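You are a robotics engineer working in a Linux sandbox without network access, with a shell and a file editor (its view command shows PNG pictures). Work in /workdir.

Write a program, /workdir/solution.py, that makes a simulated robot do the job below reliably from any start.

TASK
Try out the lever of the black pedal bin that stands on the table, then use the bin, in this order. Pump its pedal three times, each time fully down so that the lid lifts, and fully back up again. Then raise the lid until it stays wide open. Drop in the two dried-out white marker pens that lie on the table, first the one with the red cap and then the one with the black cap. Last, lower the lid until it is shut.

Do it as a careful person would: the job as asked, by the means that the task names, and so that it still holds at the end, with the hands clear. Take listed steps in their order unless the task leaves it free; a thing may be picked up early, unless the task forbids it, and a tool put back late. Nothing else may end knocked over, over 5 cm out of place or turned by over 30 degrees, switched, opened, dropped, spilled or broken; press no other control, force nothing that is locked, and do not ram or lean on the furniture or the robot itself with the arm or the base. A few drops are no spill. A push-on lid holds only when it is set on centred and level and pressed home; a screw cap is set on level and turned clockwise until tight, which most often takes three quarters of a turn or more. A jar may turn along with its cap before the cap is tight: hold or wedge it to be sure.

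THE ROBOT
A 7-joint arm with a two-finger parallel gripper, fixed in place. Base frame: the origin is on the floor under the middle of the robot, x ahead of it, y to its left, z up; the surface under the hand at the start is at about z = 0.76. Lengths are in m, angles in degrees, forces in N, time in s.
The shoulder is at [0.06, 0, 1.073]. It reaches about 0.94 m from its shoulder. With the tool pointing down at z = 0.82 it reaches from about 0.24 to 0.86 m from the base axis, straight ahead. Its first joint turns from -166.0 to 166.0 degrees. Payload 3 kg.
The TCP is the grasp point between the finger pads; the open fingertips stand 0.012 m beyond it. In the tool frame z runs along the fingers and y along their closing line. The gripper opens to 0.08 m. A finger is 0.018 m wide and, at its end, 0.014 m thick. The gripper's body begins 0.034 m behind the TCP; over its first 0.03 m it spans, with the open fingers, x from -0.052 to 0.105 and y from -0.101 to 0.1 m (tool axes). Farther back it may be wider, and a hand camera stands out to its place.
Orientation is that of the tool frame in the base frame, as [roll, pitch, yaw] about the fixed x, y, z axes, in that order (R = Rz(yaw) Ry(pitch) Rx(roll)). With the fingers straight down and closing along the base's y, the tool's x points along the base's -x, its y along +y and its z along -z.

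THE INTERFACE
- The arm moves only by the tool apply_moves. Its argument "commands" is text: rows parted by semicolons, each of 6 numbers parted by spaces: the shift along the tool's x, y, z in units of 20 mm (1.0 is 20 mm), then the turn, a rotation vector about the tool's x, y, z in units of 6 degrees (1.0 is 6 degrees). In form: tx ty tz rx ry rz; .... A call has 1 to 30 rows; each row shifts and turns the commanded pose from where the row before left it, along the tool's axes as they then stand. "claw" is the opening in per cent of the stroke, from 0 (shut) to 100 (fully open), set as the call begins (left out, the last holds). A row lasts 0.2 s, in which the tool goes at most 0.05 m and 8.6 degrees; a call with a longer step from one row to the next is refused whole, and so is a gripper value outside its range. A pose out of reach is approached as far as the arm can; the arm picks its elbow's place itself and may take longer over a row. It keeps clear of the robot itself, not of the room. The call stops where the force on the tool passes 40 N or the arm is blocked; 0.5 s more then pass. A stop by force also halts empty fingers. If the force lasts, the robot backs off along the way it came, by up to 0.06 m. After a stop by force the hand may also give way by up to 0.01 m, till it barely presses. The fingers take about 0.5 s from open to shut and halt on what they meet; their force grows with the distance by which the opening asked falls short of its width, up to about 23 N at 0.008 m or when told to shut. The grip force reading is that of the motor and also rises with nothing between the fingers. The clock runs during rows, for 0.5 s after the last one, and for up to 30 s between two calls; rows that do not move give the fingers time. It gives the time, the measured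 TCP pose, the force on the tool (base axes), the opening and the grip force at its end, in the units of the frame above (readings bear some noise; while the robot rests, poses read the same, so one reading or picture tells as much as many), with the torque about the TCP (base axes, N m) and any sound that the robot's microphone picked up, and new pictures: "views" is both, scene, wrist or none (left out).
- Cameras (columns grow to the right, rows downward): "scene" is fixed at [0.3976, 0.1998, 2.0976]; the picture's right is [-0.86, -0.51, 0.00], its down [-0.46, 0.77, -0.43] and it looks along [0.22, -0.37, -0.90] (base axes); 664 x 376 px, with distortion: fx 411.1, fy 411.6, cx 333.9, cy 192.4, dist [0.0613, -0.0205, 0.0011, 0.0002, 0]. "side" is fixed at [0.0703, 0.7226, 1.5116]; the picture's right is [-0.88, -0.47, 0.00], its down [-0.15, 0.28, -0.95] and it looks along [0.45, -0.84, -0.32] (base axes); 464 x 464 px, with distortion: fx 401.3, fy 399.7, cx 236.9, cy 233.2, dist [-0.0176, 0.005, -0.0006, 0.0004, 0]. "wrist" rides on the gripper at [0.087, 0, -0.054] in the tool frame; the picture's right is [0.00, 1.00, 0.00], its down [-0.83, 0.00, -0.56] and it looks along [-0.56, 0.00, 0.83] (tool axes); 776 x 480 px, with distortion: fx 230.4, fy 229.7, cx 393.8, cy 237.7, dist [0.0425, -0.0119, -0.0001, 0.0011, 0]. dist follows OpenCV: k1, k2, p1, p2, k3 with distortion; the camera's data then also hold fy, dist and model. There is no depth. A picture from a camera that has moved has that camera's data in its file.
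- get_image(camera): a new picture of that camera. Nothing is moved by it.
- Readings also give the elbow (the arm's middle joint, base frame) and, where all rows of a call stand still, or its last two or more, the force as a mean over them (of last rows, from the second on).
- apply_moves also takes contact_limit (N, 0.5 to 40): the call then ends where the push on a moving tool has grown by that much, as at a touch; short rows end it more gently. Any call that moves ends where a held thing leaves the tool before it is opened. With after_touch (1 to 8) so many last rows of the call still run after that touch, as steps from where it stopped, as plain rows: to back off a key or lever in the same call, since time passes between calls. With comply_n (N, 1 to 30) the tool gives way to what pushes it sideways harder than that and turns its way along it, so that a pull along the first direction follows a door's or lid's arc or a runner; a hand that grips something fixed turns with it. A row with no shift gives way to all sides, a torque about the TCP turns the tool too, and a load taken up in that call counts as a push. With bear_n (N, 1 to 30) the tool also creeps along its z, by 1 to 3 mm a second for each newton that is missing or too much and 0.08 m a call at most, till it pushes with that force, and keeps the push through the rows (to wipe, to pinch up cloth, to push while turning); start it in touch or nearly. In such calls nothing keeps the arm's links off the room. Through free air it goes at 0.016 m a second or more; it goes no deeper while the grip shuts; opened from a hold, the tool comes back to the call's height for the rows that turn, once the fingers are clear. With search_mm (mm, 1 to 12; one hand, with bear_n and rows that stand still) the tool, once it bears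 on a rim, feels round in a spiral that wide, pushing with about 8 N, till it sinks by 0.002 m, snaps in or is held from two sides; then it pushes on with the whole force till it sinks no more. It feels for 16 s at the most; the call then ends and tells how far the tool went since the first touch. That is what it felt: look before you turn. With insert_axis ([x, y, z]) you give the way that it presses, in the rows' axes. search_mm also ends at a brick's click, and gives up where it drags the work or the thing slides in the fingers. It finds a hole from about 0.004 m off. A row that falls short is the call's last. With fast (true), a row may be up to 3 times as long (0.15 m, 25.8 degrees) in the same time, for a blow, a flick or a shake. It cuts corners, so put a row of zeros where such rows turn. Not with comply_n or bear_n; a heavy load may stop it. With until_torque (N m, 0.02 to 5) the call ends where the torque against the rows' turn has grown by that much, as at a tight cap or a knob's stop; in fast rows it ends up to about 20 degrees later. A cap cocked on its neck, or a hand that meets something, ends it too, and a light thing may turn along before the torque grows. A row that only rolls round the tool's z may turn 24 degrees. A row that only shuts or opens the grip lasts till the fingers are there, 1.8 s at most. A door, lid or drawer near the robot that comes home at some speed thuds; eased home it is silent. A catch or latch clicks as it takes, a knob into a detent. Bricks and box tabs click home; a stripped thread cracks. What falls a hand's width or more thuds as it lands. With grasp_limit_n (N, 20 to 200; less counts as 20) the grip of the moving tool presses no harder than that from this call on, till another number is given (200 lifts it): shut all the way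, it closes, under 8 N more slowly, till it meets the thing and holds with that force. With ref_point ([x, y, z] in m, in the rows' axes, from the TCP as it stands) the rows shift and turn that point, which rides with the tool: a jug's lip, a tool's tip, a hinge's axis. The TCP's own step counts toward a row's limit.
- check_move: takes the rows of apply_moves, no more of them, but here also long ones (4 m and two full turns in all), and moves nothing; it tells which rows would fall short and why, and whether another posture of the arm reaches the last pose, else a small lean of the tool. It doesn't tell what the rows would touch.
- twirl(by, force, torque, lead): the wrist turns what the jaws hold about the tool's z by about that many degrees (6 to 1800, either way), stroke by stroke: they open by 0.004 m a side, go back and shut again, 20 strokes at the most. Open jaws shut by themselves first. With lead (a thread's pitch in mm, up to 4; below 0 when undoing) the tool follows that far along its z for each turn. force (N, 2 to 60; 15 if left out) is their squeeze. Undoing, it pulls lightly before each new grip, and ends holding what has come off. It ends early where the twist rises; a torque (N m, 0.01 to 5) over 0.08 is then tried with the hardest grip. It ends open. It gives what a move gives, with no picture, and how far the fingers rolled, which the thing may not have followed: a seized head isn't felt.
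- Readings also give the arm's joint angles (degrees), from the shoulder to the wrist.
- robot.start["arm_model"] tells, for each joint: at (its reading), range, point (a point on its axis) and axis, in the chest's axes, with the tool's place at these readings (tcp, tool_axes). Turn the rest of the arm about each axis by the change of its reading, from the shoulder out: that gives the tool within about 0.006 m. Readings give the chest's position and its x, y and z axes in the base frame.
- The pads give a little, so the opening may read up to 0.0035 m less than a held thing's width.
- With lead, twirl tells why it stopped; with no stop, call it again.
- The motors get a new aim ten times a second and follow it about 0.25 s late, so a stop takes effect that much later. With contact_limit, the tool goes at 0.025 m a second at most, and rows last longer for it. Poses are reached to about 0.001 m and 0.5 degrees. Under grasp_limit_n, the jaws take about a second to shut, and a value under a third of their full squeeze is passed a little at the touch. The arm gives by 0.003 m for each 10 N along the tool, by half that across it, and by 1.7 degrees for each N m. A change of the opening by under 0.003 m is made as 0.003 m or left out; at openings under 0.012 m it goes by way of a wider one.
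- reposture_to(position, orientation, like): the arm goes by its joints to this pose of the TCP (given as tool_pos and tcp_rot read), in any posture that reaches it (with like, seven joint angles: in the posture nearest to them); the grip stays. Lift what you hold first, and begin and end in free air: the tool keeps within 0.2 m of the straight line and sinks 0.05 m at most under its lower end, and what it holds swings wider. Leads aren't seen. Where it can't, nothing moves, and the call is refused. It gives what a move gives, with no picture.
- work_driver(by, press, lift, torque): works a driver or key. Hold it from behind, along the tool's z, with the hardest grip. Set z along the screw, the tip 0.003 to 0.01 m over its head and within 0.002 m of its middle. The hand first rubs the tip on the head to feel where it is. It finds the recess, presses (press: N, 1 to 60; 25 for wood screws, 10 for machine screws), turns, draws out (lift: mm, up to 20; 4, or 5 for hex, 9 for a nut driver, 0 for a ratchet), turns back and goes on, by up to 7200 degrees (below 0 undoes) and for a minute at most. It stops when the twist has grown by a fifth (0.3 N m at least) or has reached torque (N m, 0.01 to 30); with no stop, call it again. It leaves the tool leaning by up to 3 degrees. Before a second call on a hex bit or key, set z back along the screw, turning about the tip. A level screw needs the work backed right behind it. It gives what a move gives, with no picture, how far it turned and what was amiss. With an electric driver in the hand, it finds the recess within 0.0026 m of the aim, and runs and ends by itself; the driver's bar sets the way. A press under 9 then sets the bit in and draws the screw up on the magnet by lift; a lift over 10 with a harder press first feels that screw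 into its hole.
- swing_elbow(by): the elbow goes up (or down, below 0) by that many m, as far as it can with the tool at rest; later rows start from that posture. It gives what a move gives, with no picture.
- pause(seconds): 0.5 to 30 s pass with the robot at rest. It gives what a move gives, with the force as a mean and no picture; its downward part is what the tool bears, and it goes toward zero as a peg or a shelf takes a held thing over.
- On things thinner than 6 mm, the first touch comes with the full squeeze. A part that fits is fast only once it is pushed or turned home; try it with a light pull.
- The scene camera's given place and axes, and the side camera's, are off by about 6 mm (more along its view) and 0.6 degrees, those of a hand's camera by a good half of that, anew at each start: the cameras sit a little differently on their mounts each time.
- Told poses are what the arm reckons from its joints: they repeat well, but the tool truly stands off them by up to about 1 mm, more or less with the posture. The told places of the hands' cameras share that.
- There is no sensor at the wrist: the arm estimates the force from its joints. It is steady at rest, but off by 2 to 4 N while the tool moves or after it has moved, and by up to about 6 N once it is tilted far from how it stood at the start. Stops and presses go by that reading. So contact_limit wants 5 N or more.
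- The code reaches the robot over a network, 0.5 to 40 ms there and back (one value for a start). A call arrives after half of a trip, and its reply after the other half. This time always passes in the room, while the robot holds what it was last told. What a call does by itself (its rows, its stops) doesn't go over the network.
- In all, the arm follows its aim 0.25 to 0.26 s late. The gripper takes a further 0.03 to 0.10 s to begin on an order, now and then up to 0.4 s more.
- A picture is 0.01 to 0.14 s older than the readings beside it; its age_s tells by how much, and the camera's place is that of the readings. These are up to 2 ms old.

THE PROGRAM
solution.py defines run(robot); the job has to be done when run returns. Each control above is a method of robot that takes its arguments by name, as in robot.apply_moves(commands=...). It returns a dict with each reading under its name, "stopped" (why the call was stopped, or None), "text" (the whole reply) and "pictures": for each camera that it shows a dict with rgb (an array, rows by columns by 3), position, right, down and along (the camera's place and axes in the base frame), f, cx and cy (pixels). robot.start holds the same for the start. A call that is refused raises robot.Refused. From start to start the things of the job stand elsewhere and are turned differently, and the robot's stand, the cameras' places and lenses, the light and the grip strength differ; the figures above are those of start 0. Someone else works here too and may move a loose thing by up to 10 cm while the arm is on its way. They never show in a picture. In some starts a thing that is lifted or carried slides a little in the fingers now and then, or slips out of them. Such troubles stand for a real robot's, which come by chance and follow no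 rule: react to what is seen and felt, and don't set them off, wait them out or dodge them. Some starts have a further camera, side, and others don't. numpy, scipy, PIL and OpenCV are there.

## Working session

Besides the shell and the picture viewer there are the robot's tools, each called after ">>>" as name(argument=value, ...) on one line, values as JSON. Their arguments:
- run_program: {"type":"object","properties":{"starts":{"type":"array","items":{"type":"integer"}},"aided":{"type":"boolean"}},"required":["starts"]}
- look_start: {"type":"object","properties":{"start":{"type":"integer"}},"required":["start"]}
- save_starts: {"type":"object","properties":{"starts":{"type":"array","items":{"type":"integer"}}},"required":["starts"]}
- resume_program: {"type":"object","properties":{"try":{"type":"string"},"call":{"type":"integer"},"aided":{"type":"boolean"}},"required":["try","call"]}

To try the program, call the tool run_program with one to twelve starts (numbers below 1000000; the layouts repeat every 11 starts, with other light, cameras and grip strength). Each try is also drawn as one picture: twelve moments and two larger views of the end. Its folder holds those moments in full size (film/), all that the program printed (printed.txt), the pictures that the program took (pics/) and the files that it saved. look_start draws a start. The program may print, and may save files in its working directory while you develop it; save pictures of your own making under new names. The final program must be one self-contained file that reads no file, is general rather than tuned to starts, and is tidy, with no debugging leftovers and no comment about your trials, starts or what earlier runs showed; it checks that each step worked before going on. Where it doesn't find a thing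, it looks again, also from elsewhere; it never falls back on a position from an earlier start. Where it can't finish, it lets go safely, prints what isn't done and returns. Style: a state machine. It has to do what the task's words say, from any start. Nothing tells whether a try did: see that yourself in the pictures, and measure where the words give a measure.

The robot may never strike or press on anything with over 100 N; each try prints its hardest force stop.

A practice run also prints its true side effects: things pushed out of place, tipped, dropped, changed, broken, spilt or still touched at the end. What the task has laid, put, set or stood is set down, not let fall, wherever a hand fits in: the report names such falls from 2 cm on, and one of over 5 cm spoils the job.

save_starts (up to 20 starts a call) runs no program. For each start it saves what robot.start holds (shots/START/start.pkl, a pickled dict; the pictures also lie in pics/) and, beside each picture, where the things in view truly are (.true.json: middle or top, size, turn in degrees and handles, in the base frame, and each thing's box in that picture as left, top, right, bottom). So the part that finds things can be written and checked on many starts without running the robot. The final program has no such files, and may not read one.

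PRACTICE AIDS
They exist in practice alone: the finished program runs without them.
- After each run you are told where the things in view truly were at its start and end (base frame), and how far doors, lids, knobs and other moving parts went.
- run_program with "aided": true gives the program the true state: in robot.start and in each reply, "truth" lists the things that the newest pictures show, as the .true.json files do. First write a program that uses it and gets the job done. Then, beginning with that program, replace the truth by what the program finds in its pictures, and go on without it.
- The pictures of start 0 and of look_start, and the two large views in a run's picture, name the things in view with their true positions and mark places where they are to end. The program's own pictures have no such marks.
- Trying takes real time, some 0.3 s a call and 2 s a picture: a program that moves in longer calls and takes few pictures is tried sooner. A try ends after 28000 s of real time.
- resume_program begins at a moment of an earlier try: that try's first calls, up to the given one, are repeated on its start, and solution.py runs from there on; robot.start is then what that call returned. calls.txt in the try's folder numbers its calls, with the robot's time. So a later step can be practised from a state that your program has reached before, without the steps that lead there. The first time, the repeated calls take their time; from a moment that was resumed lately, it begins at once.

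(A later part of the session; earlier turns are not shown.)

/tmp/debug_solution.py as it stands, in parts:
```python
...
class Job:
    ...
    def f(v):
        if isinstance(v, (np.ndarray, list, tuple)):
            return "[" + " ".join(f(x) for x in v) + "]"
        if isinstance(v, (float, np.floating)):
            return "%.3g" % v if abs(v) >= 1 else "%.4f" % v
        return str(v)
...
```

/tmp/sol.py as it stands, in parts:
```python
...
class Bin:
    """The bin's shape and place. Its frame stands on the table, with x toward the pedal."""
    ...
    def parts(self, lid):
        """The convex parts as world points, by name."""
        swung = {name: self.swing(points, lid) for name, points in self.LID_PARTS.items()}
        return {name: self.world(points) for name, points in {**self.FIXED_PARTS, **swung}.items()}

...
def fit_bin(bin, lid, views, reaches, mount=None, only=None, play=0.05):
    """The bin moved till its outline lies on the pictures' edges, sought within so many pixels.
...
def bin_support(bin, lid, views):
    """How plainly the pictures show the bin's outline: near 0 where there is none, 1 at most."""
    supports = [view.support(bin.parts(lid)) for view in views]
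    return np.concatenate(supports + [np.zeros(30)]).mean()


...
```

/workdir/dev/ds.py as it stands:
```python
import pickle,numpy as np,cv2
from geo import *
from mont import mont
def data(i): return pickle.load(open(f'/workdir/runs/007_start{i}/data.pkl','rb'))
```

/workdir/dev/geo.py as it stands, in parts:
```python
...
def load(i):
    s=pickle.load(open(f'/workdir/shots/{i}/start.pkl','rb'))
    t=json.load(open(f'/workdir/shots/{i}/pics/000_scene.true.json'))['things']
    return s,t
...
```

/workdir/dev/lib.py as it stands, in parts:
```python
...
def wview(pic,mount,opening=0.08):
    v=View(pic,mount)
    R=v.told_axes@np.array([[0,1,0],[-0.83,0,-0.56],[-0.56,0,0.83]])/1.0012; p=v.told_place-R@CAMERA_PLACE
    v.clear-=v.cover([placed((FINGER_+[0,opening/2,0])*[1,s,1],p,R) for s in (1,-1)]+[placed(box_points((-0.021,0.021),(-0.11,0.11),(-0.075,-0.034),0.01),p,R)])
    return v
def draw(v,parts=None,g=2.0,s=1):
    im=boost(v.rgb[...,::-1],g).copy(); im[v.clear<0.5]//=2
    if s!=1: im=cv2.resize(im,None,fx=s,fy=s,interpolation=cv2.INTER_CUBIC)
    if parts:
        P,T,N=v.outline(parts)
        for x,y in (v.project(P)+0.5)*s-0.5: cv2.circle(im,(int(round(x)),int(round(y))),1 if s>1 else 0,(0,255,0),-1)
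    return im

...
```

>>> run_program(starts=[64,65,66,67,68,69,70,71,72,73,74])

```text
start 64: the program ran to its end; ended at 565 s after 259 calls; force stops 0; side effects: none; picture: runs/027_start64/film.png
truly, at the start (base frame, m): pedal middle [0.8, 0.143, 0.799], turned to -0.0 degrees (shut 0.0, open 6.0); pedal bin lid middle [0.8, -0.006, 1.123], turned to -0.0 degrees (shut 0.0, open 94.0); marker pen middle [0.615, -0.247, 0.769], turned 107.0 degrees; pedal bin middle [0.8, -0.007, 0.932], turned -180.0 degrees; marker pen middle [0.383, -0.089, 0.769], turned -55.0 degrees
truly, at the end (base frame, m): pedal middle [0.8, 0.143, 0.799], turned to -0.0 degrees (shut 0.0, open 6.0); pedal bin lid middle [0.8, -0.006, 1.123], turned to -0.0 degrees (shut 0.0, open 94.0); marker pen middle [0.81, -0.021, 0.792], turned -130.0 degrees; pedal bin middle [0.8, -0.007, 0.932], turned -180.0 degrees; marker pen middle [0.877, -0.034, 0.792], turned -108.0 degrees
truly, parts that move: pedal turns from 0 (shut) to 6 (open) degrees: -0 at the start, -0 to 6.5 on the way, -0 at the end; pedal bin lid turns from 0 (shut) to 94 (open) degrees: -0 at the start, -0 to 94 on the way, -0 at the end; iron heat dial turns from 0 (shut) to 270 (open) degrees: 0 at the start, 0 to 0 on the way, 0 at the end; kitchen scale tare button slides from 0 (shut) to 2 (open) mm: -0 at the start, -0 to -0 on the way, -0 at the end; top thread box lid turns from 0 (shut) to 150 (open) degrees: -0 at the start, -0 to -0 on the way, -0 at the end
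Trying to pick up a pen: the red pen slipped out of the fingers.
Trying to pick up a pen: the red pen slipped out of the fingers.
Trying to pick up a pen: the black pen is no longer under the hand.
The job is done.

start 65: the program ran to its end; ended at 361 s after 169 calls; force stops 0; side effects: none; picture: runs/027_start65/film.png
truly, at the start (base frame, m): pedal middle [0.603, -0.461, 0.799], turned to -0.0 degrees (shut 0.0, open 6.0); pedal bin lid middle [0.497, -0.566, 1.123], turned to -0.0 degrees (shut 0.0, open 94.0); marker pen middle [0.2, -0.513, 0.769], turned -170.0 degrees; pedal bin middle [0.496, -0.567, 0.932], turned 135.0 degrees; marker pen middle [0.232, -0.346, 0.769], turned 39.0 degrees
truly, at the end (base frame, m): pedal middle [0.6, -0.459, 0.799], turned to -0.0 degrees (shut 0.0, open 6.0); pedal bin lid middle [0.496, -0.565, 1.123], turned to -0.0 degrees (shut 0.0, open 94.0); marker pen middle [0.527, -0.564, 0.794], turned 112.0 degrees; pedal bin middle [0.495, -0.566, 0.932], turned 136.0 degrees; marker pen middle [0.477, -0.646, 0.794], turned 161.0 degrees
truly, parts that move: pedal turns from 0 (shut) to 6 (open) degrees: -0 at the start, -0 to 6.5 on the way, -0 at the end; pedal bin lid turns from 0 (shut) to 94 (open) degrees: -0 at the start, -0 to 94 on the way, -0 at the end; iron heat dial turns from 0 (shut) to 270 (open) degrees: 0 at the start, 0 to 0 on the way, 0 at the end
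Trying to drop the pen into the bin: a move was stopped: the held thing left the tool; the commanded pose is now the measured one.
The job is done.

start 66: the program ran to its end; ended at 276 s after 135 calls; force stops 0; side effects: none; picture: runs/027_start66/film.png
truly, at the start (base frame, m): pedal middle [0.754, 0.1, 0.799], turned to -0.0 degrees (shut 0.0, open 6.0); pedal bin lid middle [0.754, -0.049, 1.123], turned to -0.0 degrees (shut 0.0, open 94.0); marker pen middle [0.588, -0.134, 0.769], turned -104.0 degrees; pedal bin middle [0.754, -0.05, 0.932], turned 180.0 degrees; marker pen middle [0.411, -0.084, 0.769], turned -136.0 degrees
truly, at the end (base frame, m): pedal middle [0.754, 0.1, 0.799], turned to -0.0 degrees (shut 0.0, open 6.0); pedal bin lid middle [0.754, -0.049, 1.123], turned to -0.0 degrees (shut 0.0, open 94.0); marker pen middle [0.785, -0.018, 0.793], turned -14.0 degrees; pedal bin middle [0.754, -0.05, 0.932], turned 180.0 degrees; marker pen middle [0.796, -0.054, 0.803], turned -139.0 degrees; concrete weight middle [0.436, 0.111, 0.786], turned -90.0 degrees
truly, parts that move: pedal turns from 0 (shut) to 6 (open) degrees: -0 at the start, -0 to 6.5 on the way, -0 at the end; pedal bin lid turns from 0 (shut) to 94 (open) degrees: -0 at the start, -0 to 94 on the way, -0 at the end; iron heat dial turns from 0 (shut) to 270 (open) degrees: 0 at the start, 0 to 0 on the way, 0 at the end
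The job is done.

start 67: the program ran to its end; ended at 366 s after 164 calls; force stops 0; side effects: none; picture: runs/027_start67/film.png
truly, at the start (base frame, m): pedal middle [0.8, 0.148, 0.799], turned to -0.0 degrees (shut 0.0, open 6.0); pedal bin lid middle [0.8, -0.001, 1.123], turned to -0.0 degrees (shut 0.0, open 94.0); marker pen middle [0.634, -0.277, 0.769], turned 110.0 degrees; pedal bin middle [0.8, -0.002, 0.932], turned -180.0 degrees; marker pen middle [0.399, -0.074, 0.769], turned -145.0 degrees
truly, at the end (base frame, m): pedal middle [0.8, 0.148, 0.799], turned to -0.0 degrees (shut 0.0, open 6.0); pedal bin lid middle [0.8, -0.001, 1.123], turned to -0.0 degrees (shut 0.0, open 94.0); marker pen middle [0.807, 0.055, 0.792], turned 1.0 degrees; pedal bin middle [0.8, -0.002, 0.932], turned -180.0 degrees; marker pen middle [0.827, -0.031, 0.792], turned 141.0 degrees
truly, parts that move: pedal turns from 0 (shut) to 6 (open) degrees: -0 at the start, -0 to 6.5 on the way, -0 at the end; pedal bin lid turns from 0 (shut) to 94 (open) degrees: -0 at the start, -0 to 94 on the way, -0 at the end; iron heat dial turns from 0 (shut) to 270 (open) degrees: 0 at the start, 0 to 0 on the way, 0 at the end; kitchen scale tare button slides from 0 (shut) to 2 (open) mm: -0 at the start, -0 to -0 on the way, -0 at the end; top thread box lid turns from 0 (shut) to 150 (open) degrees: -0 at the start, -0 to -0 on the way, -0 at the end
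Trying to lower the lid: the bin is not where it was.
The job is done.

start 68: the program ran to its end; ended at 299 s after 136 calls; force stops 0; side effects: none; picture: runs/027_start68/film.png
truly, at the start (base frame, m): pedal middle [0.668, -0.464, 0.799], turned to -0.0 degrees (shut 0.0, open 6.0); pedal bin lid middle [0.562, -0.569, 1.123], turned to -0.0 degrees (shut 0.0, open 94.0); marker pen middle [0.18, -0.532, 0.769], turned 165.0 degrees; pedal bin middle [0.562, -0.57, 0.932], turned 135.0 degrees; marker pen middle [0.269, -0.328, 0.769], turned 90.0 degrees
truly, at the end (base frame, m): pedal middle [0.667, -0.463, 0.799], turned to -0.0 degrees (shut 0.0, open 6.0); pedal bin lid middle [0.562, -0.569, 1.123], turned to -0.0 degrees (shut 0.0, open 94.0); marker pen middle [0.526, -0.578, 0.792], turned -90.0 degrees; pedal bin middle [0.561, -0.57, 0.932], turned 135.0 degrees; marker pen middle [0.544, -0.486, 0.794], turned -169.0 degrees
truly, parts that move: pedal turns from 0 (shut) to 6 (open) degrees: -0 at the start, -0 to 6.5 on the way, -0 at the end; pedal bin lid turns from 0 (shut) to 94 (open) degrees: -0 at the start, -0 to 94 on the way, -0 at the end; iron heat dial turns from 0 (shut) to 270 (open) degrees: 0 at the start, 0 to 0 on the way, 0 at the end; kitchen scale tare button slides from 0 (shut) to 2 (open) mm: -0 at the start, -0 to -0 on the way, -0 at the end
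The job is done.

start 69: the program ran to its end; ended at 267 s after 131 calls; force stops 0; side effects: none; picture: runs/027_start69/film.png
truly, at the start (base frame, m): pedal middle [0.668, -0.455, 0.799], turned to -0.0 degrees (shut 0.0, open 6.0); pedal bin lid middle [0.562, -0.561, 1.123], turned to -0.0 degrees (shut 0.0, open 94.0); marker pen middle [0.332, -0.368, 0.769], turned -67.0 degrees; pedal bin middle [0.561, -0.561, 0.932], turned 135.0 degrees; marker pen middle [0.364, -0.291, 0.769], turned 135.0 degrees
truly, at the end (base frame, m): pedal middle [0.666, -0.454, 0.799], turned to -0.0 degrees (shut 0.0, open 6.0); pedal bin lid middle [0.561, -0.56, 1.123], turned to -0.0 degrees (shut 0.0, open 94.0); marker pen middle [0.587, -0.558, 0.793], turned 104.0 degrees; pedal bin middle [0.561, -0.561, 0.932], turned 135.0 degrees; marker pen middle [0.559, -0.6, 0.792], turned -91.0 degrees
truly, parts that move: pedal turns from 0 (shut) to 6 (open) degrees: -0 at the start, -0 to 6.5 on the way, -0 at the end; pedal bin lid turns from 0 (shut) to 94 (open) degrees: -0 at the start, -0 to 94 on the way, -0 at the end
The job is done.

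start 70: the program ran to its end; ended at 295 s after 134 calls; force stops 0; side effects: none; picture: runs/027_start70/film.png
truly, at the start (base frame, m): pedal middle [0.677, -0.454, 0.799], turned to -0.0 degrees (shut 0.0, open 6.0); pedal bin lid middle [0.572, -0.559, 1.123], turned to -0.0 degrees (shut 0.0, open 94.0); marker pen middle [0.17, -0.557, 0.769], turned -11.0 degrees; pedal bin middle [0.571, -0.56, 0.932], turned 135.0 degrees; marker pen middle [0.187, -0.344, 0.769], turned -100.0 degrees
truly, at the end (base frame, m): pedal middle [0.677, -0.454, 0.799], turned to -0.0 degrees (shut 0.0, open 6.0); pedal bin lid middle [0.572, -0.559, 1.123], turned to -0.0 degrees (shut 0.0, open 94.0); marker pen middle [0.55, -0.575, 0.793], turned 95.0 degrees; pedal bin middle [0.571, -0.56, 0.932], turned 135.0 degrees; marker pen middle [0.581, -0.568, 0.793], turned -85.0 degrees
truly, parts that move: pedal turns from 0 (shut) to 6 (open) degrees: -0 at the start, -0 to 6.5 on the way, -0 at the end; pedal bin lid turns from 0 (shut) to 94 (open) degrees: -0 at the start, -0 to 94 on the way, -0 at the end; iron heat dial turns from 0 (shut) to 270 (open) degrees: 0 at the start, 0 to 0 on the way, 0 at the end; kitchen scale tare button slides from 0 (shut) to 2 (open) mm: -0 at the start, -0 to -0 on the way, -0 at the end
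The job is done.

start 71: the program ran to its end; ended at 294 s after 145 calls; force stops 0; side effects: none; picture: runs/027_start71/film.png
truly, at the start (base frame, m): pedal middle [0.744, 0.1, 0.799], turned to -0.0 degrees (shut 0.0, open 6.0); pedal bin lid middle [0.744, -0.049, 1.123], turned to -0.0 degrees (shut 0.0, open 94.0); marker pen middle [0.673, -0.258, 0.769], turned -124.0 degrees; pedal bin middle [0.744, -0.05, 0.932], turned -180.0 degrees; marker pen middle [0.405, -0.176, 0.769], turned -161.0 degrees
truly, at the end (base frame, m): pedal middle [0.744, 0.1, 0.799], turned to -0.0 degrees (shut 0.0, open 6.0); pedal bin lid middle [0.744, -0.049, 1.123], turned to -0.0 degrees (shut 0.0, open 94.0); marker pen middle [0.755, -0.013, 0.792], turned 166.0 degrees; pedal bin middle [0.744, -0.05, 0.932], turned 180.0 degrees; marker pen middle [0.751, -0.074, 0.792], turned -41.0 degrees
truly, parts that move: pedal turns from 0 (shut) to 6 (open) degrees: -0 at the start, -0 to 6.5 on the way, -0 at the end; pedal bin lid turns from 0 (shut) to 94 (open) degrees: -0 at the start, -0 to 94 on the way, -0 at the end; iron heat dial turns from 0 (shut) to 270 (open) degrees: 0 at the start, 0 to 0 on the way, 0 at the end; top thread box lid turns from 0 (shut) to 150 (open) degrees: -0 at the start, -0 to -0 on the way, -0 at the end; middle thread box lid turns from 0 (shut) to 150 (open) degrees: -0 at the start, -0 to -0 on the way, -0 at the end; bottom thread box lid turns from 0 (shut) to 150 (open) degrees: -0 at the start, -0 to -0 on the way, -0 at the end
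The job is done.

start 72: the program ran to its end; ended at 267 s after 129 calls; force stops 0; side effects: none; picture: runs/027_start72/film.png
truly, at the start (base frame, m): pedal middle [0.63, -0.489, 0.799], turned to -0.0 degrees (shut 0.0, open 6.0); pedal bin lid middle [0.525, -0.594, 1.123], turned to -0.0 degrees (shut 0.0, open 94.0); marker pen middle [0.333, -0.561, 0.769], turned -129.0 degrees; pedal bin middle [0.524, -0.595, 0.932], turned 135.0 degrees; marker pen middle [0.371, -0.366, 0.769], turned -45.0 degrees
truly, at the end (base frame, m): pedal middle [0.63, -0.489, 0.799], turned to -0.0 degrees (shut 0.0, open 6.0); pedal bin lid middle [0.525, -0.594, 1.123], turned to -0.0 degrees (shut 0.0, open 94.0); marker pen middle [0.531, -0.63, 0.794], turned -111.0 degrees; pedal bin middle [0.524, -0.595, 0.932], turned 135.0 degrees; marker pen middle [0.468, -0.595, 0.794], turned -135.0 degrees
truly, parts that move: pedal turns from 0 (shut) to 6 (open) degrees: -0 at the start, -0 to 6.5 on the way, -0 at the end; pedal bin lid turns from 0 (shut) to 94 (open) degrees: -0 at the start, -0 to 94 on the way, -0 at the end
The job is done.

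start 73: the program ran to its end; ended at 275 s after 131 calls; force stops 0; side effects: none; picture: runs/027_start73/film.png
truly, at the start (base frame, m): pedal middle [0.648, -0.506, 0.799], turned to -0.0 degrees (shut 0.0, open 6.0); pedal bin lid middle [0.542, -0.612, 1.123], turned to -0.0 degrees (shut 0.0, open 94.0); marker pen middle [0.29, -0.632, 0.769], turned 126.0 degrees; pedal bin middle [0.542, -0.612, 0.932], turned 135.0 degrees; marker pen middle [0.388, -0.503, 0.769], turned -131.0 degrees
truly, at the end (base frame, m): pedal middle [0.647, -0.506, 0.799], turned to -0.0 degrees (shut 0.0, open 6.0); pedal bin lid middle [0.542, -0.612, 1.123], turned to -0.0 degrees (shut 0.0, open 94.0); marker pen middle [0.543, -0.617, 0.793], turned -21.0 degrees; pedal bin middle [0.541, -0.612, 0.932], turned 135.0 degrees; marker pen middle [0.579, -0.557, 0.792], turned -43.0 degrees
truly, parts that move: pedal turns from 0 (shut) to 6 (open) degrees: -0 at the start, -0 to 6.5 on the way, -0 at the end; pedal bin lid turns from 0 (shut) to 94 (open) degrees: -0 at the start, -0 to 94 on the way, -0 at the end
The job is done.

start 74: the program ran to its end; ended at 277 s after 140 calls; force stops 0; side effects: none; picture: runs/027_start74/film.png
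truly, at the start (base frame, m): pedal middle [0.578, -0.437, 0.799], turned to -0.0 degrees (shut 0.0, open 6.0); pedal bin lid middle [0.473, -0.542, 1.123], turned to -0.0 degrees (shut 0.0, open 94.0); marker pen middle [0.286, -0.651, 0.769], turned 45.0 degrees; pedal bin middle [0.472, -0.543, 0.932], turned 135.0 degrees; marker pen middle [0.228, -0.327, 0.769], turned -119.0 degrees
truly, at the end (base frame, m): pedal middle [0.579, -0.437, 0.799], turned to -0.0 degrees (shut 0.0, open 6.0); pedal bin lid middle [0.473, -0.542, 1.123], turned to -0.0 degrees (shut 0.0, open 94.0); marker pen middle [0.482, -0.501, 0.794], turned -20.0 degrees; pedal bin middle [0.472, -0.543, 0.932], turned 135.0 degrees; marker pen middle [0.475, -0.57, 0.792], turned 163.0 degrees
truly, parts that move: pedal turns from 0 (shut) to 6 (open) degrees: -0 at the start, -0 to 6.5 on the way, -0 at the end; pedal bin lid turns from 0 (shut) to 94 (open) degrees: -0 at the start, -0 to 94 on the way, -0 at the end; iron heat dial turns from 0 (shut) to 270 (open) degrees: 0 at the start, 0 to 0 on the way, 0 at the end; top thread box lid turns from 0 (shut) to 150 (open) degrees: -0 at the start, -0 to -0 on the way, -0 at the end; middle thread box lid turns from 0 (shut) to 150 (open) degrees: -0 at the start, -0 to -0 on the way, -0 at the end; bottom thread box lid turns from 0 (shut) to 150 (open) degrees: -0 at the start, -0 to -0 on the way, -0 at the end
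The job is done.
```

```bash
cd /workdir; cut -c1-110 runs/027_start67/calls.txt | sed -n '118,140p'; ls runs/027_start67/pics | grep png | tail -16 | tr '\n' ' '
```

```text
118 268.3 s apply_moves
119 269.9 s reposture_to
120 271.3 s reposture_to
121 272.0 s apply_moves
122 273.9 s reposture_to
123 275.9 s reposture_to
124 277.2 s apply_moves
125 277.9 s apply_moves
126 279.9 s reposture_to
127 281.7 s reposture_to
128 283.0 s apply_moves
129 283.7 s apply_moves
130 283.8 s get_image
131 289.6 s reposture_to
132 291.1 s reposture_to
133 291.8 s apply_moves
134 293.5 s reposture_to
135 294.9 s reposture_to
136 296.6 s reposture_to
137 297.3 s apply_moves
138 305.8 s reposture_to
139 307.7 s reposture_to
140 309.0 s reposture_to
114_wrist.png 121_wrist.png 126_wrist.png 135_wrist.png 145_wrist.png 149_wrist.png 153_wrist.png 154_scene.png 157_wrist.png 161_wrist.png 166_wrist.png 169_wrist.png 170_scene.png 174_wrist.png 183_wrist.png 190_wrist.png 
```

View /workdir/runs/027_start70/film.png

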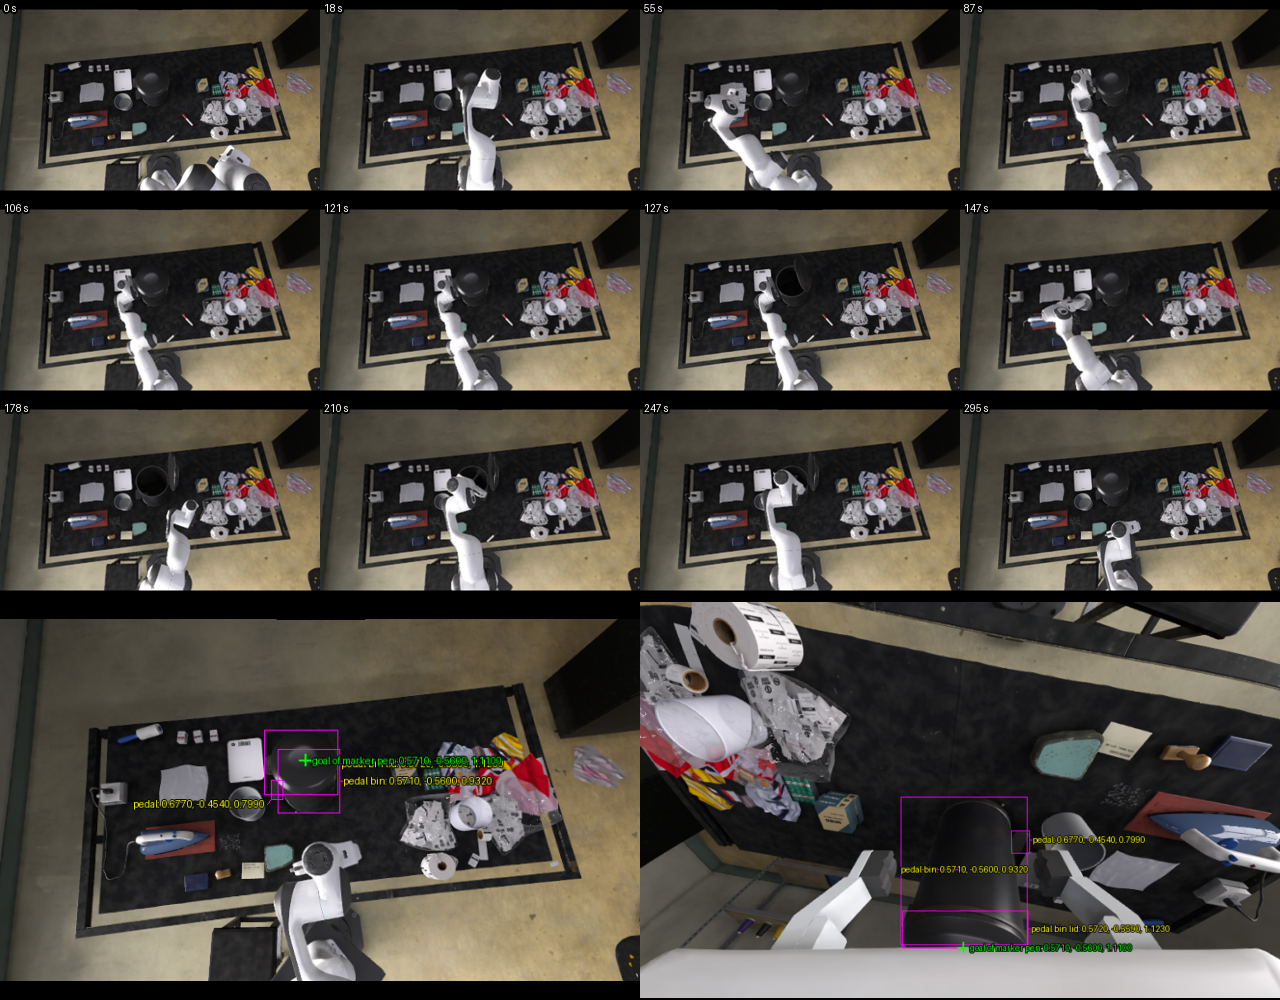

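```bash
cd /workdir/dev; cat > t43.py <<'EOF'
from lib import *
import json
from PIL import Image
np.set_printoptions(precision=4,suppress=True)
def pic(path):
    j=json.load(open(path+'.json')); j['rgb']=np.array(Image.open(path+'.png'))[...,:3]; return j
d='/workdir/runs/027_start67/pics/'
names=sorted(f[:-4] for f in os.listdir(d) if f.endswith('wrist.png')); print(names)
m=np.zeros(6); B=Bin(0.8,-0.002,np.pi/2)
V=[wview(pic(d+n),m) for n in names[1:6]]
B=fit_bin(B,0,V,(10,6,4,3,2),m); print(B.pose,m)
ims=[]
for n in ('149_wrist','174_wrist'):
    v=wview(pic(d+n),m,0.04); b=fit_bin(B,Bin.WIDE_OPEN,[v],(8,6,4,3,2),play=0.002)
    print(n,(b.pose-B.pose)*1000,bin_support(b,Bin.WIDE_OPEN,[v]),bin_support(B,Bin.WIDE_OPEN,[v]))
    ims.append(draw(v,B.parts(Bin.WIDE_OPEN)))
cv2.imwrite('/workdir/view/a.png',np.hstack(ims))
EOF
python3 t43.py
```

```text
['000_wrist', '002_wrist', '008_wrist', '014_wrist', '018_wrist', '022_wrist', '027_wrist', '029_wrist', '037_wrist', '071_wrist', '080_wrist', '087_wrist', '093_wrist', '105_wrist', '114_wrist', '121_wrist', '126_wrist', '135_wrist', '145_wrist', '149_wrist', '153_wrist', '157_wrist', '161_wrist', '166_wrist', '169_wrist', '174_wrist', '183_wrist', '190_wrist']
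[ 0.7957 -0.0021  1.5776] [ 0.0018 -0.0031  0.0026 -0.0032 -0.0004 -0.0063]
149_wrist [ -1.5873  -2.8594 -10.807 ] 0.6898390716327074 0.38214899757767745
174_wrist [-1.2229 -3.0629  4.9755] 0.7349692566857895 0.3680693166830761
```

View /workdir/view/a.png

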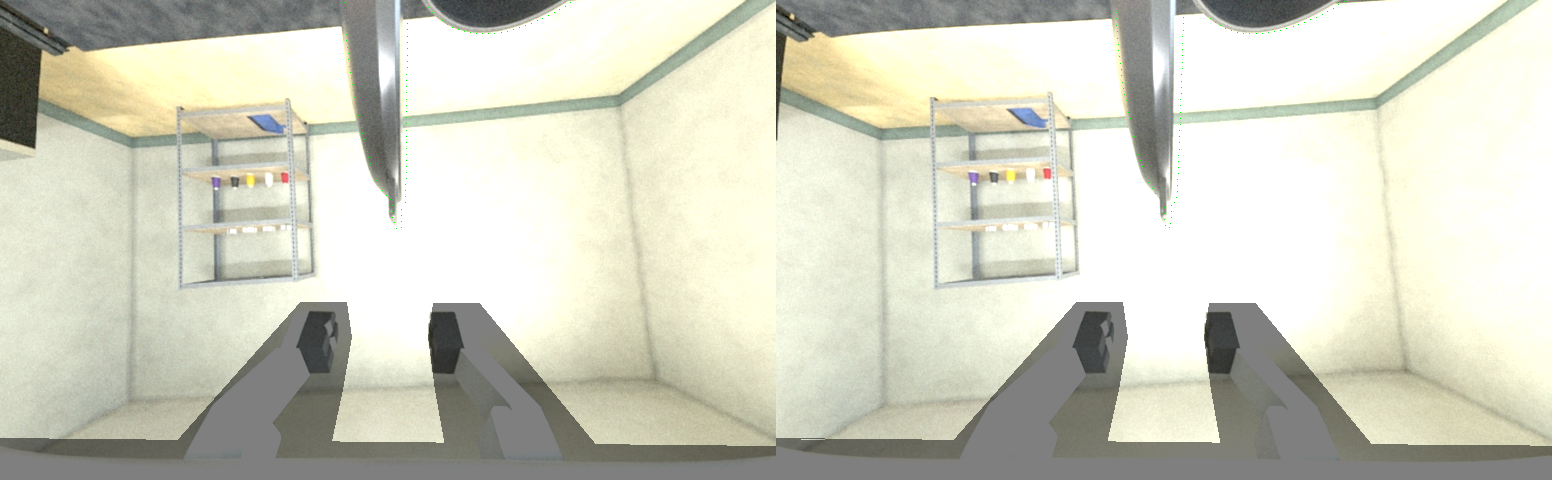

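>>> run_program(starts=[104721,230919,318207,447113,502664,613378,729045,801532,866190,934751,991006,150484])

```text
start 104721: the program ran to its end; ended at 378 s after 191 calls; force stops 0; side effects: none; picture: runs/028_start104721/film.png
truly, at the start (base frame, m): pedal middle [0.8, 0.148, 0.799], turned to -0.0 degrees (shut 0.0, open 6.0); pedal bin lid middle [0.8, -0.001, 1.123], turned to -0.0 degrees (shut 0.0, open 94.0); marker pen middle [0.634, -0.277, 0.769], turned 110.0 degrees; pedal bin middle [0.8, -0.002, 0.932], turned -180.0 degrees; marker pen middle [0.399, -0.074, 0.769], turned -145.0 degrees
truly, at the end (base frame, m): pedal middle [0.8, 0.148, 0.799], turned to -0.0 degrees (shut 0.0, open 6.0); pedal bin lid middle [0.8, -0.001, 1.123], turned to -0.0 degrees (shut 0.0, open 94.0); marker pen middle [0.809, 0.019, 0.794], turned -19.0 degrees; pedal bin middle [0.8, -0.002, 0.932], turned -180.0 degrees; marker pen middle [0.788, -0.033, 0.793], turned -47.0 degrees
truly, parts that move: pedal turns from 0 (shut) to 6 (open) degrees: -0 at the start, -0 to 6.5 on the way, -0 at the end; pedal bin lid turns from 0 (shut) to 94 (open) degrees: -0 at the start, -0 to 94 on the way, -0 at the end; iron heat dial turns from 0 (shut) to 270 (open) degrees: 0 at the start, 0 to 0 on the way, 0 at the end; kitchen scale tare button slides from 0 (shut) to 2 (open) mm: -0 at the start, -0 to -0 on the way, -0 at the end; top thread box lid turns from 0 (shut) to 150 (open) degrees: -0 at the start, -0 to -0 on the way, -0 at the end; bottom thread box lid turns from 0 (shut) to 150 (open) degrees: -0 at the start, -0 to -0 on the way, -0 at the end
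Trying to pick up a pen: the red pen is no longer under the hand.
The job is done.

start 230919: the program ran to its end; ended at 254 s after 129 calls; force stops 0; side effects: none; picture: runs/028_start230919/film.png
truly, at the start (base frame, m): pedal middle [0.648, -0.506, 0.799], turned to -0.0 degrees (shut 0.0, open 6.0); pedal bin lid middle [0.542, -0.612, 1.123], turned to -0.0 degrees (shut 0.0, open 94.0); marker pen middle [0.29, -0.632, 0.769], turned 126.0 degrees; pedal bin middle [0.542, -0.612, 0.932], turned 135.0 degrees; marker pen middle [0.388, -0.503, 0.769], turned -131.0 degrees
truly, at the end (base frame, m): pedal middle [0.648, -0.507, 0.799], turned to -0.0 degrees (shut 0.0, open 6.0); pedal bin lid middle [0.543, -0.612, 1.123], turned to -0.0 degrees (shut 0.0, open 94.0); marker pen middle [0.533, -0.615, 0.792], turned -51.0 degrees; pedal bin middle [0.542, -0.612, 0.932], turned 135.0 degrees; marker pen middle [0.602, -0.63, 0.792], turned -76.0 degrees
truly, parts that move: pedal turns from 0 (shut) to 6 (open) degrees: -0 at the start, -0 to 6.5 on the way, -0 at the end; pedal bin lid turns from 0 (shut) to 94 (open) degrees: -0 at the start, -0 to 94 on the way, -0 at the end; iron heat dial turns from 0 (shut) to 270 (open) degrees: 0 at the start, 0 to 0 on the way, 0 at the end
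The job is done.

start 318207: the program ran to its end; ended at 253 s after 131 calls; force stops 0; side effects: none; picture: runs/028_start318207/film.png
truly, at the start (base frame, m): pedal middle [0.603, -0.461, 0.799], turned to -0.0 degrees (shut 0.0, open 6.0); pedal bin lid middle [0.497, -0.566, 1.123], turned to -0.0 degrees (shut 0.0, open 94.0); marker pen middle [0.2, -0.513, 0.769], turned -170.0 degrees; pedal bin middle [0.496, -0.567, 0.932], turned 135.0 degrees; marker pen middle [0.232, -0.346, 0.769], turned 39.0 degrees
truly, at the end (base frame, m): pedal middle [0.602, -0.46, 0.799], turned to -0.0 degrees (shut 0.0, open 6.0); pedal bin lid middle [0.497, -0.566, 1.123], turned to -0.0 degrees (shut 0.0, open 94.0); marker pen middle [0.508, -0.535, 0.793], turned 161.0 degrees; pedal bin middle [0.496, -0.567, 0.932], turned 135.0 degrees; marker pen middle [0.478, -0.534, 0.809], turned -108.0 degrees
truly, parts that move: pedal turns from 0 (shut) to 6 (open) degrees: -0 at the start, -0 to 6.5 on the way, -0 at the end; pedal bin lid turns from 0 (shut) to 94 (open) degrees: -0 at the start, -0 to 94 on the way, -0 at the end; iron heat dial turns from 0 (shut) to 270 (open) degrees: 0 at the start, 0 to 0 on the way, 0 at the end
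The job is done.

start 447113: the program ran to its end; ended at 418 s after 205 calls; force stops 0; side effects: none; picture: runs/028_start447113/film.png
truly, at the start (base frame, m): pedal middle [0.648, -0.506, 0.799], turned to -0.0 degrees (shut 0.0, open 6.0); pedal bin lid middle [0.542, -0.612, 1.123], turned to -0.0 degrees (shut 0.0, open 94.0); marker pen middle [0.29, -0.632, 0.769], turned 126.0 degrees; pedal bin middle [0.542, -0.612, 0.932], turned 135.0 degrees; marker pen middle [0.388, -0.503, 0.769], turned -131.0 degrees
truly, at the end (base frame, m): pedal middle [0.648, -0.506, 0.799], turned to -0.0 degrees (shut 0.0, open 6.0); pedal bin lid middle [0.542, -0.612, 1.123], turned to -0.0 degrees (shut 0.0, open 94.0); marker pen middle [0.483, -0.637, 0.792], turned -95.0 degrees; pedal bin middle [0.542, -0.612, 0.932], turned 135.0 degrees; marker pen middle [0.583, -0.593, 0.792], turned -28.0 degrees
truly, parts that move: pedal turns from 0 (shut) to 6 (open) degrees: -0 at the start, -0 to 6.5 on the way, -0 at the end; pedal bin lid turns from 0 (shut) to 94 (open) degrees: -0 at the start, -0 to 94 on the way, -0 at the end; iron heat dial turns from 0 (shut) to 270 (open) degrees: 0 at the start, 0 to 0 on the way, 0 at the end; top thread box lid turns from 0 (shut) to 150 (open) degrees: -0 at the start, -0 to -0 on the way, -0 at the end; middle thread box lid turns from 0 (shut) to 150 (open) degrees: -0 at the start, -0 to -0 on the way, -0 at the end
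Trying to pick up a pen: the red pen is no longer under the hand.
Trying to pick up a pen: the red pen slipped out of the fingers.
The job is done.

start 502664: the program ran to its end; ended at 266 s after 139 calls; force stops 0; side effects: none; picture: runs/028_start502664/film.png
truly, at the start (base frame, m): pedal middle [0.578, -0.437, 0.799], turned to -0.0 degrees (shut 0.0, open 6.0); pedal bin lid middle [0.473, -0.542, 1.123], turned to -0.0 degrees (shut 0.0, open 94.0); marker pen middle [0.286, -0.65, 0.769], turned 45.0 degrees; pedal bin middle [0.472, -0.543, 0.932], turned 135.0 degrees; marker pen middle [0.228, -0.327, 0.769], turned -119.0 degrees
truly, at the end (base frame, m): pedal middle [0.579, -0.437, 0.799], turned to -0.0 degrees (shut 0.0, open 6.0); pedal bin lid middle [0.473, -0.542, 1.123], turned to -0.0 degrees (shut 0.0, open 94.0); marker pen middle [0.478, -0.557, 0.793], turned 168.0 degrees; pedal bin middle [0.473, -0.543, 0.932], turned 135.0 degrees; marker pen middle [0.482, -0.509, 0.794], turned 179.0 degrees
truly, parts that move: pedal turns from 0 (shut) to 6 (open) degrees: -0 at the start, -0 to 6.5 on the way, -0 at the end; pedal bin lid turns from 0 (shut) to 94 (open) degrees: -0 at the start, -0 to 94 on the way, -0 at the end; iron heat dial turns from 0 (shut) to 270 (open) degrees: 0 at the start, 0 to 0 on the way, 0 at the end; top thread box lid turns from 0 (shut) to 150 (open) degrees: -0 at the start, -0 to -0 on the way, -0 at the end; middle thread box lid turns from 0 (shut) to 150 (open) degrees: -0 at the start, -0 to -0 on the way, -0 at the end
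The job is done.

start 613378: the program ran to its end; ended at 305 s after 152 calls; force stops 0; side effects: none; picture: runs/028_start613378/film.png
truly, at the start (base frame, m): pedal middle [0.648, -0.506, 0.799], turned to -0.0 degrees (shut 0.0, open 6.0); pedal bin lid middle [0.542, -0.612, 1.123], turned to -0.0 degrees (shut 0.0, open 94.0); marker pen middle [0.29, -0.632, 0.769], turned 126.0 degrees; pedal bin middle [0.542, -0.612, 0.932], turned 135.0 degrees; marker pen middle [0.388, -0.503, 0.769], turned -131.0 degrees
truly, at the end (base frame, m): pedal middle [0.646, -0.506, 0.799], turned to -0.0 degrees (shut 0.0, open 6.0); pedal bin lid middle [0.542, -0.611, 1.123], turned to -0.0 degrees (shut 0.0, open 94.0); marker pen middle [0.575, -0.605, 0.793], turned -74.0 degrees; pedal bin middle [0.541, -0.612, 0.932], turned 135.0 degrees; marker pen middle [0.501, -0.609, 0.793], turned -121.0 degrees
truly, parts that move: pedal turns from 0 (shut) to 6 (open) degrees: -0 at the start, -0 to 6.5 on the way, -0 at the end; pedal bin lid turns from 0 (shut) to 94 (open) degrees: -0 at the start, -0 to 94 on the way, -0 at the end; iron heat dial turns from 0 (shut) to 270 (open) degrees: 0 at the start, 0 to 0 on the way, 0 at the end
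Trying to withdraw and check the result: the lid is not seen shut.
The job is done.

start 729045: the program ran to its end; ended at 359 s after 176 calls; force stops 0; side effects: none; picture: runs/028_start729045/film.png
truly, at the start (base frame, m): pedal middle [0.8, 0.143, 0.799], turned to -0.0 degrees (shut 0.0, open 6.0); pedal bin lid middle [0.8, -0.006, 1.123], turned to -0.0 degrees (shut 0.0, open 94.0); marker pen middle [0.615, -0.247, 0.769], turned 107.0 degrees; pedal bin middle [0.8, -0.007, 0.932], turned 180.0 degrees; marker pen middle [0.383, -0.089, 0.769], turned -56.0 degrees
truly, at the end (base frame, m): pedal middle [0.8, 0.143, 0.799], turned to -0.0 degrees (shut 0.0, open 6.0); pedal bin lid middle [0.8, -0.006, 1.123], turned to -0.0 degrees (shut 0.0, open 94.0); marker pen middle [0.863, 0.05, 0.793], turned 133.0 degrees; pedal bin middle [0.8, -0.007, 0.932], turned -180.0 degrees; marker pen middle [0.778, -0.085, 0.793], turned 168.0 degrees
truly, parts that move: pedal turns from 0 (shut) to 6 (open) degrees: -0 at the start, -0 to 6.5 on the way, -0 at the end; pedal bin lid turns from 0 (shut) to 94 (open) degrees: -0 at the start, -0 to 94 on the way, -0 at the end; top thread box lid turns from 0 (shut) to 150 (open) degrees: -0 at the start, -0 to -0 on the way, -0 at the end; iron heat dial turns from 0 (shut) to 270 (open) degrees: 0 at the start, 0 to 0 on the way, 0 at the end; kitchen scale tare button slides from 0 (shut) to 2 (open) mm: -0 at the start, -0 to -0 on the way, -0 at the end
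Trying to pick up a pen: the black pen is no longer under the hand.
The job is done.

start 801532: the program ran to its end; ended at 313 s after 160 calls; force stops 0; side effects: none; picture: runs/028_start801532/film.png
truly, at the start (base frame, m): pedal middle [0.63, -0.488, 0.799], turned to -0.0 degrees (shut 0.0, open 6.0); pedal bin lid middle [0.525, -0.594, 1.123], turned to -0.0 degrees (shut 0.0, open 94.0); marker pen middle [0.333, -0.561, 0.769], turned -129.0 degrees; pedal bin middle [0.524, -0.595, 0.932], turned 135.0 degrees; marker pen middle [0.371, -0.365, 0.769], turned -45.0 degrees
truly, at the end (base frame, m): pedal middle [0.63, -0.489, 0.799], turned to -0.0 degrees (shut 0.0, open 6.0); pedal bin lid middle [0.525, -0.594, 1.123], turned to -0.0 degrees (shut 0.0, open 94.0); marker pen middle [0.528, -0.618, 0.794], turned 1.0 degrees; pedal bin middle [0.524, -0.595, 0.932], turned 135.0 degrees; marker pen middle [0.523, -0.579, 0.793], turned -3.0 degrees
truly, parts that move: pedal turns from 0 (shut) to 6 (open) degrees: -0 at the start, -0 to 6.5 on the way, -0 at the end; pedal bin lid turns from 0 (shut) to 94 (open) degrees: -0 at the start, -0 to 94 on the way, -0 at the end
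Trying to pick up a pen: the red pen is no longer under the hand.
The job is done.

start 866190: the program ran to its end; ended at 247 s after 130 calls; force stops 0; side effects: none; picture: runs/028_start866190/film.png
truly, at the start (base frame, m): pedal middle [0.63, -0.489, 0.799], turned to -0.0 degrees (shut 0.0, open 6.0); pedal bin lid middle [0.525, -0.594, 1.123], turned to -0.0 degrees (shut 0.0, open 94.0); marker pen middle [0.333, -0.561, 0.769], turned -129.0 degrees; pedal bin middle [0.524, -0.595, 0.932], turned 135.0 degrees; marker pen middle [0.371, -0.366, 0.769], turned -45.0 degrees
truly, at the end (base frame, m): pedal middle [0.63, -0.489, 0.799], turned to -0.0 degrees (shut 0.0, open 6.0); pedal bin lid middle [0.525, -0.594, 1.123], turned to -0.0 degrees (shut 0.0, open 94.0); marker pen middle [0.54, -0.621, 0.793], turned -48.0 degrees; pedal bin middle [0.524, -0.595, 0.932], turned 135.0 degrees; marker pen middle [0.566, -0.619, 0.807], turned -171.0 degrees
truly, parts that move: pedal turns from 0 (shut) to 6 (open) degrees: -0 at the start, -0 to 6.5 on the way, -0 at the end; pedal bin lid turns from 0 (shut) to 94 (open) degrees: -0 at the start, -0 to 94 on the way, -0 at the end
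The job is done.

start 934751: the program ran to its end; ended at 263 s after 133 calls; force stops 0; side effects: none; picture: runs/028_start934751/film.png
truly, at the start (base frame, m): pedal middle [0.677, -0.454, 0.799], turned to -0.0 degrees (shut 0.0, open 6.0); pedal bin lid middle [0.572, -0.559, 1.123], turned to -0.0 degrees (shut 0.0, open 94.0); marker pen middle [0.17, -0.557, 0.769], turned -11.0 degrees; pedal bin middle [0.571, -0.56, 0.932], turned 135.0 degrees; marker pen middle [0.187, -0.344, 0.769], turned -100.0 degrees
truly, at the end (base frame, m): pedal middle [0.677, -0.454, 0.799], turned to -0.0 degrees (shut 0.0, open 6.0); pedal bin lid middle [0.572, -0.559, 1.123], turned to -0.0 degrees (shut 0.0, open 94.0); marker pen middle [0.561, -0.57, 0.793], turned 67.0 degrees; pedal bin middle [0.571, -0.56, 0.932], turned 135.0 degrees; marker pen middle [0.608, -0.567, 0.793], turned 83.0 degrees
truly, parts that move: pedal turns from 0 (shut) to 6 (open) degrees: -0 at the start, -0 to 6.5 on the way, -0 at the end; pedal bin lid turns from 0 (shut) to 94 (open) degrees: -0 at the start, -0 to 94 on the way, -0 at the end; iron heat dial turns from 0 (shut) to 270 (open) degrees: 0 at the start, 0 to 0 on the way, 0 at the end; kitchen scale tare button slides from 0 (shut) to 2 (open) mm: -0 at the start, -0 to -0 on the way, -0 at the end
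The job is done.

start 991006: the program ran to its end; ended at 367 s after 193 calls; force stops 0; side effects: none; picture: runs/028_start991006/film.png
truly, at the start (base frame, m): pedal middle [0.744, 0.1, 0.799], turned to -0.0 degrees (shut 0.0, open 6.0); pedal bin lid middle [0.744, -0.049, 1.123], turned to -0.0 degrees (shut 0.0, open 94.0); marker pen middle [0.673, -0.258, 0.769], turned -124.0 degrees; pedal bin middle [0.744, -0.05, 0.932], turned -180.0 degrees; marker pen middle [0.405, -0.176, 0.769], turned -161.0 degrees
truly, at the end (base frame, m): pedal middle [0.744, 0.1, 0.799], turned to -0.0 degrees (shut 0.0, open 6.0); pedal bin lid middle [0.744, -0.049, 1.123], turned to -0.0 degrees (shut 0.0, open 94.0); marker pen middle [0.757, -0.057, 0.793], turned 103.0 degrees; pedal bin middle [0.744, -0.05, 0.932], turned 180.0 degrees; marker pen middle [0.695, -0.022, 0.792], turned -93.0 degrees; concrete weight middle [0.426, 0.111, 0.786], turned -90.0 degrees
truly, parts that move: pedal turns from 0 (shut) to 6 (open) degrees: -0 at the start, -0 to 6.5 on the way, -0 at the end; pedal bin lid turns from 0 (shut) to 94 (open) degrees: -0 at the start, -0 to 94 on the way, -0 at the end; iron heat dial turns from 0 (shut) to 270 (open) degrees: 0 at the start, 0 to 0 on the way, 0 at the end; top thread box lid turns from 0 (shut) to 150 (open) degrees: -0 at the start, -0 to -0 on the way, -0 at the end; middle thread box lid turns from 0 (shut) to 150 (open) degrees: -0 at the start, -0 to -0 on the way, -0 at the end; bottom thread box lid turns from 0 (shut) to 150 (open) degrees: -0 at the start, -0 to -0 on the way, -0 at the end
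Trying to pick up a pen: the red pen slipped out of the fingers.
The job is done.

start 150484: the program ran to its end; ended at 346 s after 171 calls; force stops 0; side effects: none; picture: runs/028_start150484/film.png
truly, at the start (base frame, m): pedal middle [0.677, -0.454, 0.799], turned to -0.0 degrees (shut 0.0, open 6.0); pedal bin lid middle [0.572, -0.559, 1.123], turned to -0.0 degrees (shut 0.0, open 94.0); marker pen middle [0.17, -0.557, 0.769], turned -11.0 degrees; pedal bin middle [0.571, -0.56, 0.932], turned 135.0 degrees; marker pen middle [0.187, -0.344, 0.769], turned -100.0 degrees
truly, at the end (base frame, m): pedal middle [0.677, -0.454, 0.799], turned to -0.0 degrees (shut 0.0, open 6.0); pedal bin lid middle [0.572, -0.559, 1.123], turned to -0.0 degrees (shut 0.0, open 94.0); marker pen middle [0.599, -0.579, 0.794], turned 59.0 degrees; pedal bin middle [0.571, -0.56, 0.932], turned 135.0 degrees; marker pen middle [0.517, -0.552, 0.792], turned 85.0 degrees
truly, parts that move: pedal turns from 0 (shut) to 6 (open) degrees: -0 at the start, -0 to 6.5 on the way, -0 at the end; pedal bin lid turns from 0 (shut) to 94 (open) degrees: -0 at the start, -0 to 94 on the way, -0 at the end; iron heat dial turns from 0 (shut) to 270 (open) degrees: 0 at the start, 0 to 0 on the way, 0 at the end; kitchen scale tare button slides from 0 (shut) to 2 (open) mm: -0 at the start, -0 to -0 on the way, -0 at the end
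Trying to pick up a pen: the red pen is no longer under the hand.
The job is done.
```

```bash
cd /workdir && md5sum solution.py dev/final_v2.py && python3 -m py_compile solution.py && echo compiled && grep -nE "open\(|pickle|np\.load|imread|imwrite|truth" solution.py | head
```

```text
ec0bc79ed40e296a3a9130b900fc660c  solution.py
ec0bc79ed40e296a3a9130b900fc660c  dev/final_v2.py
compiled
```

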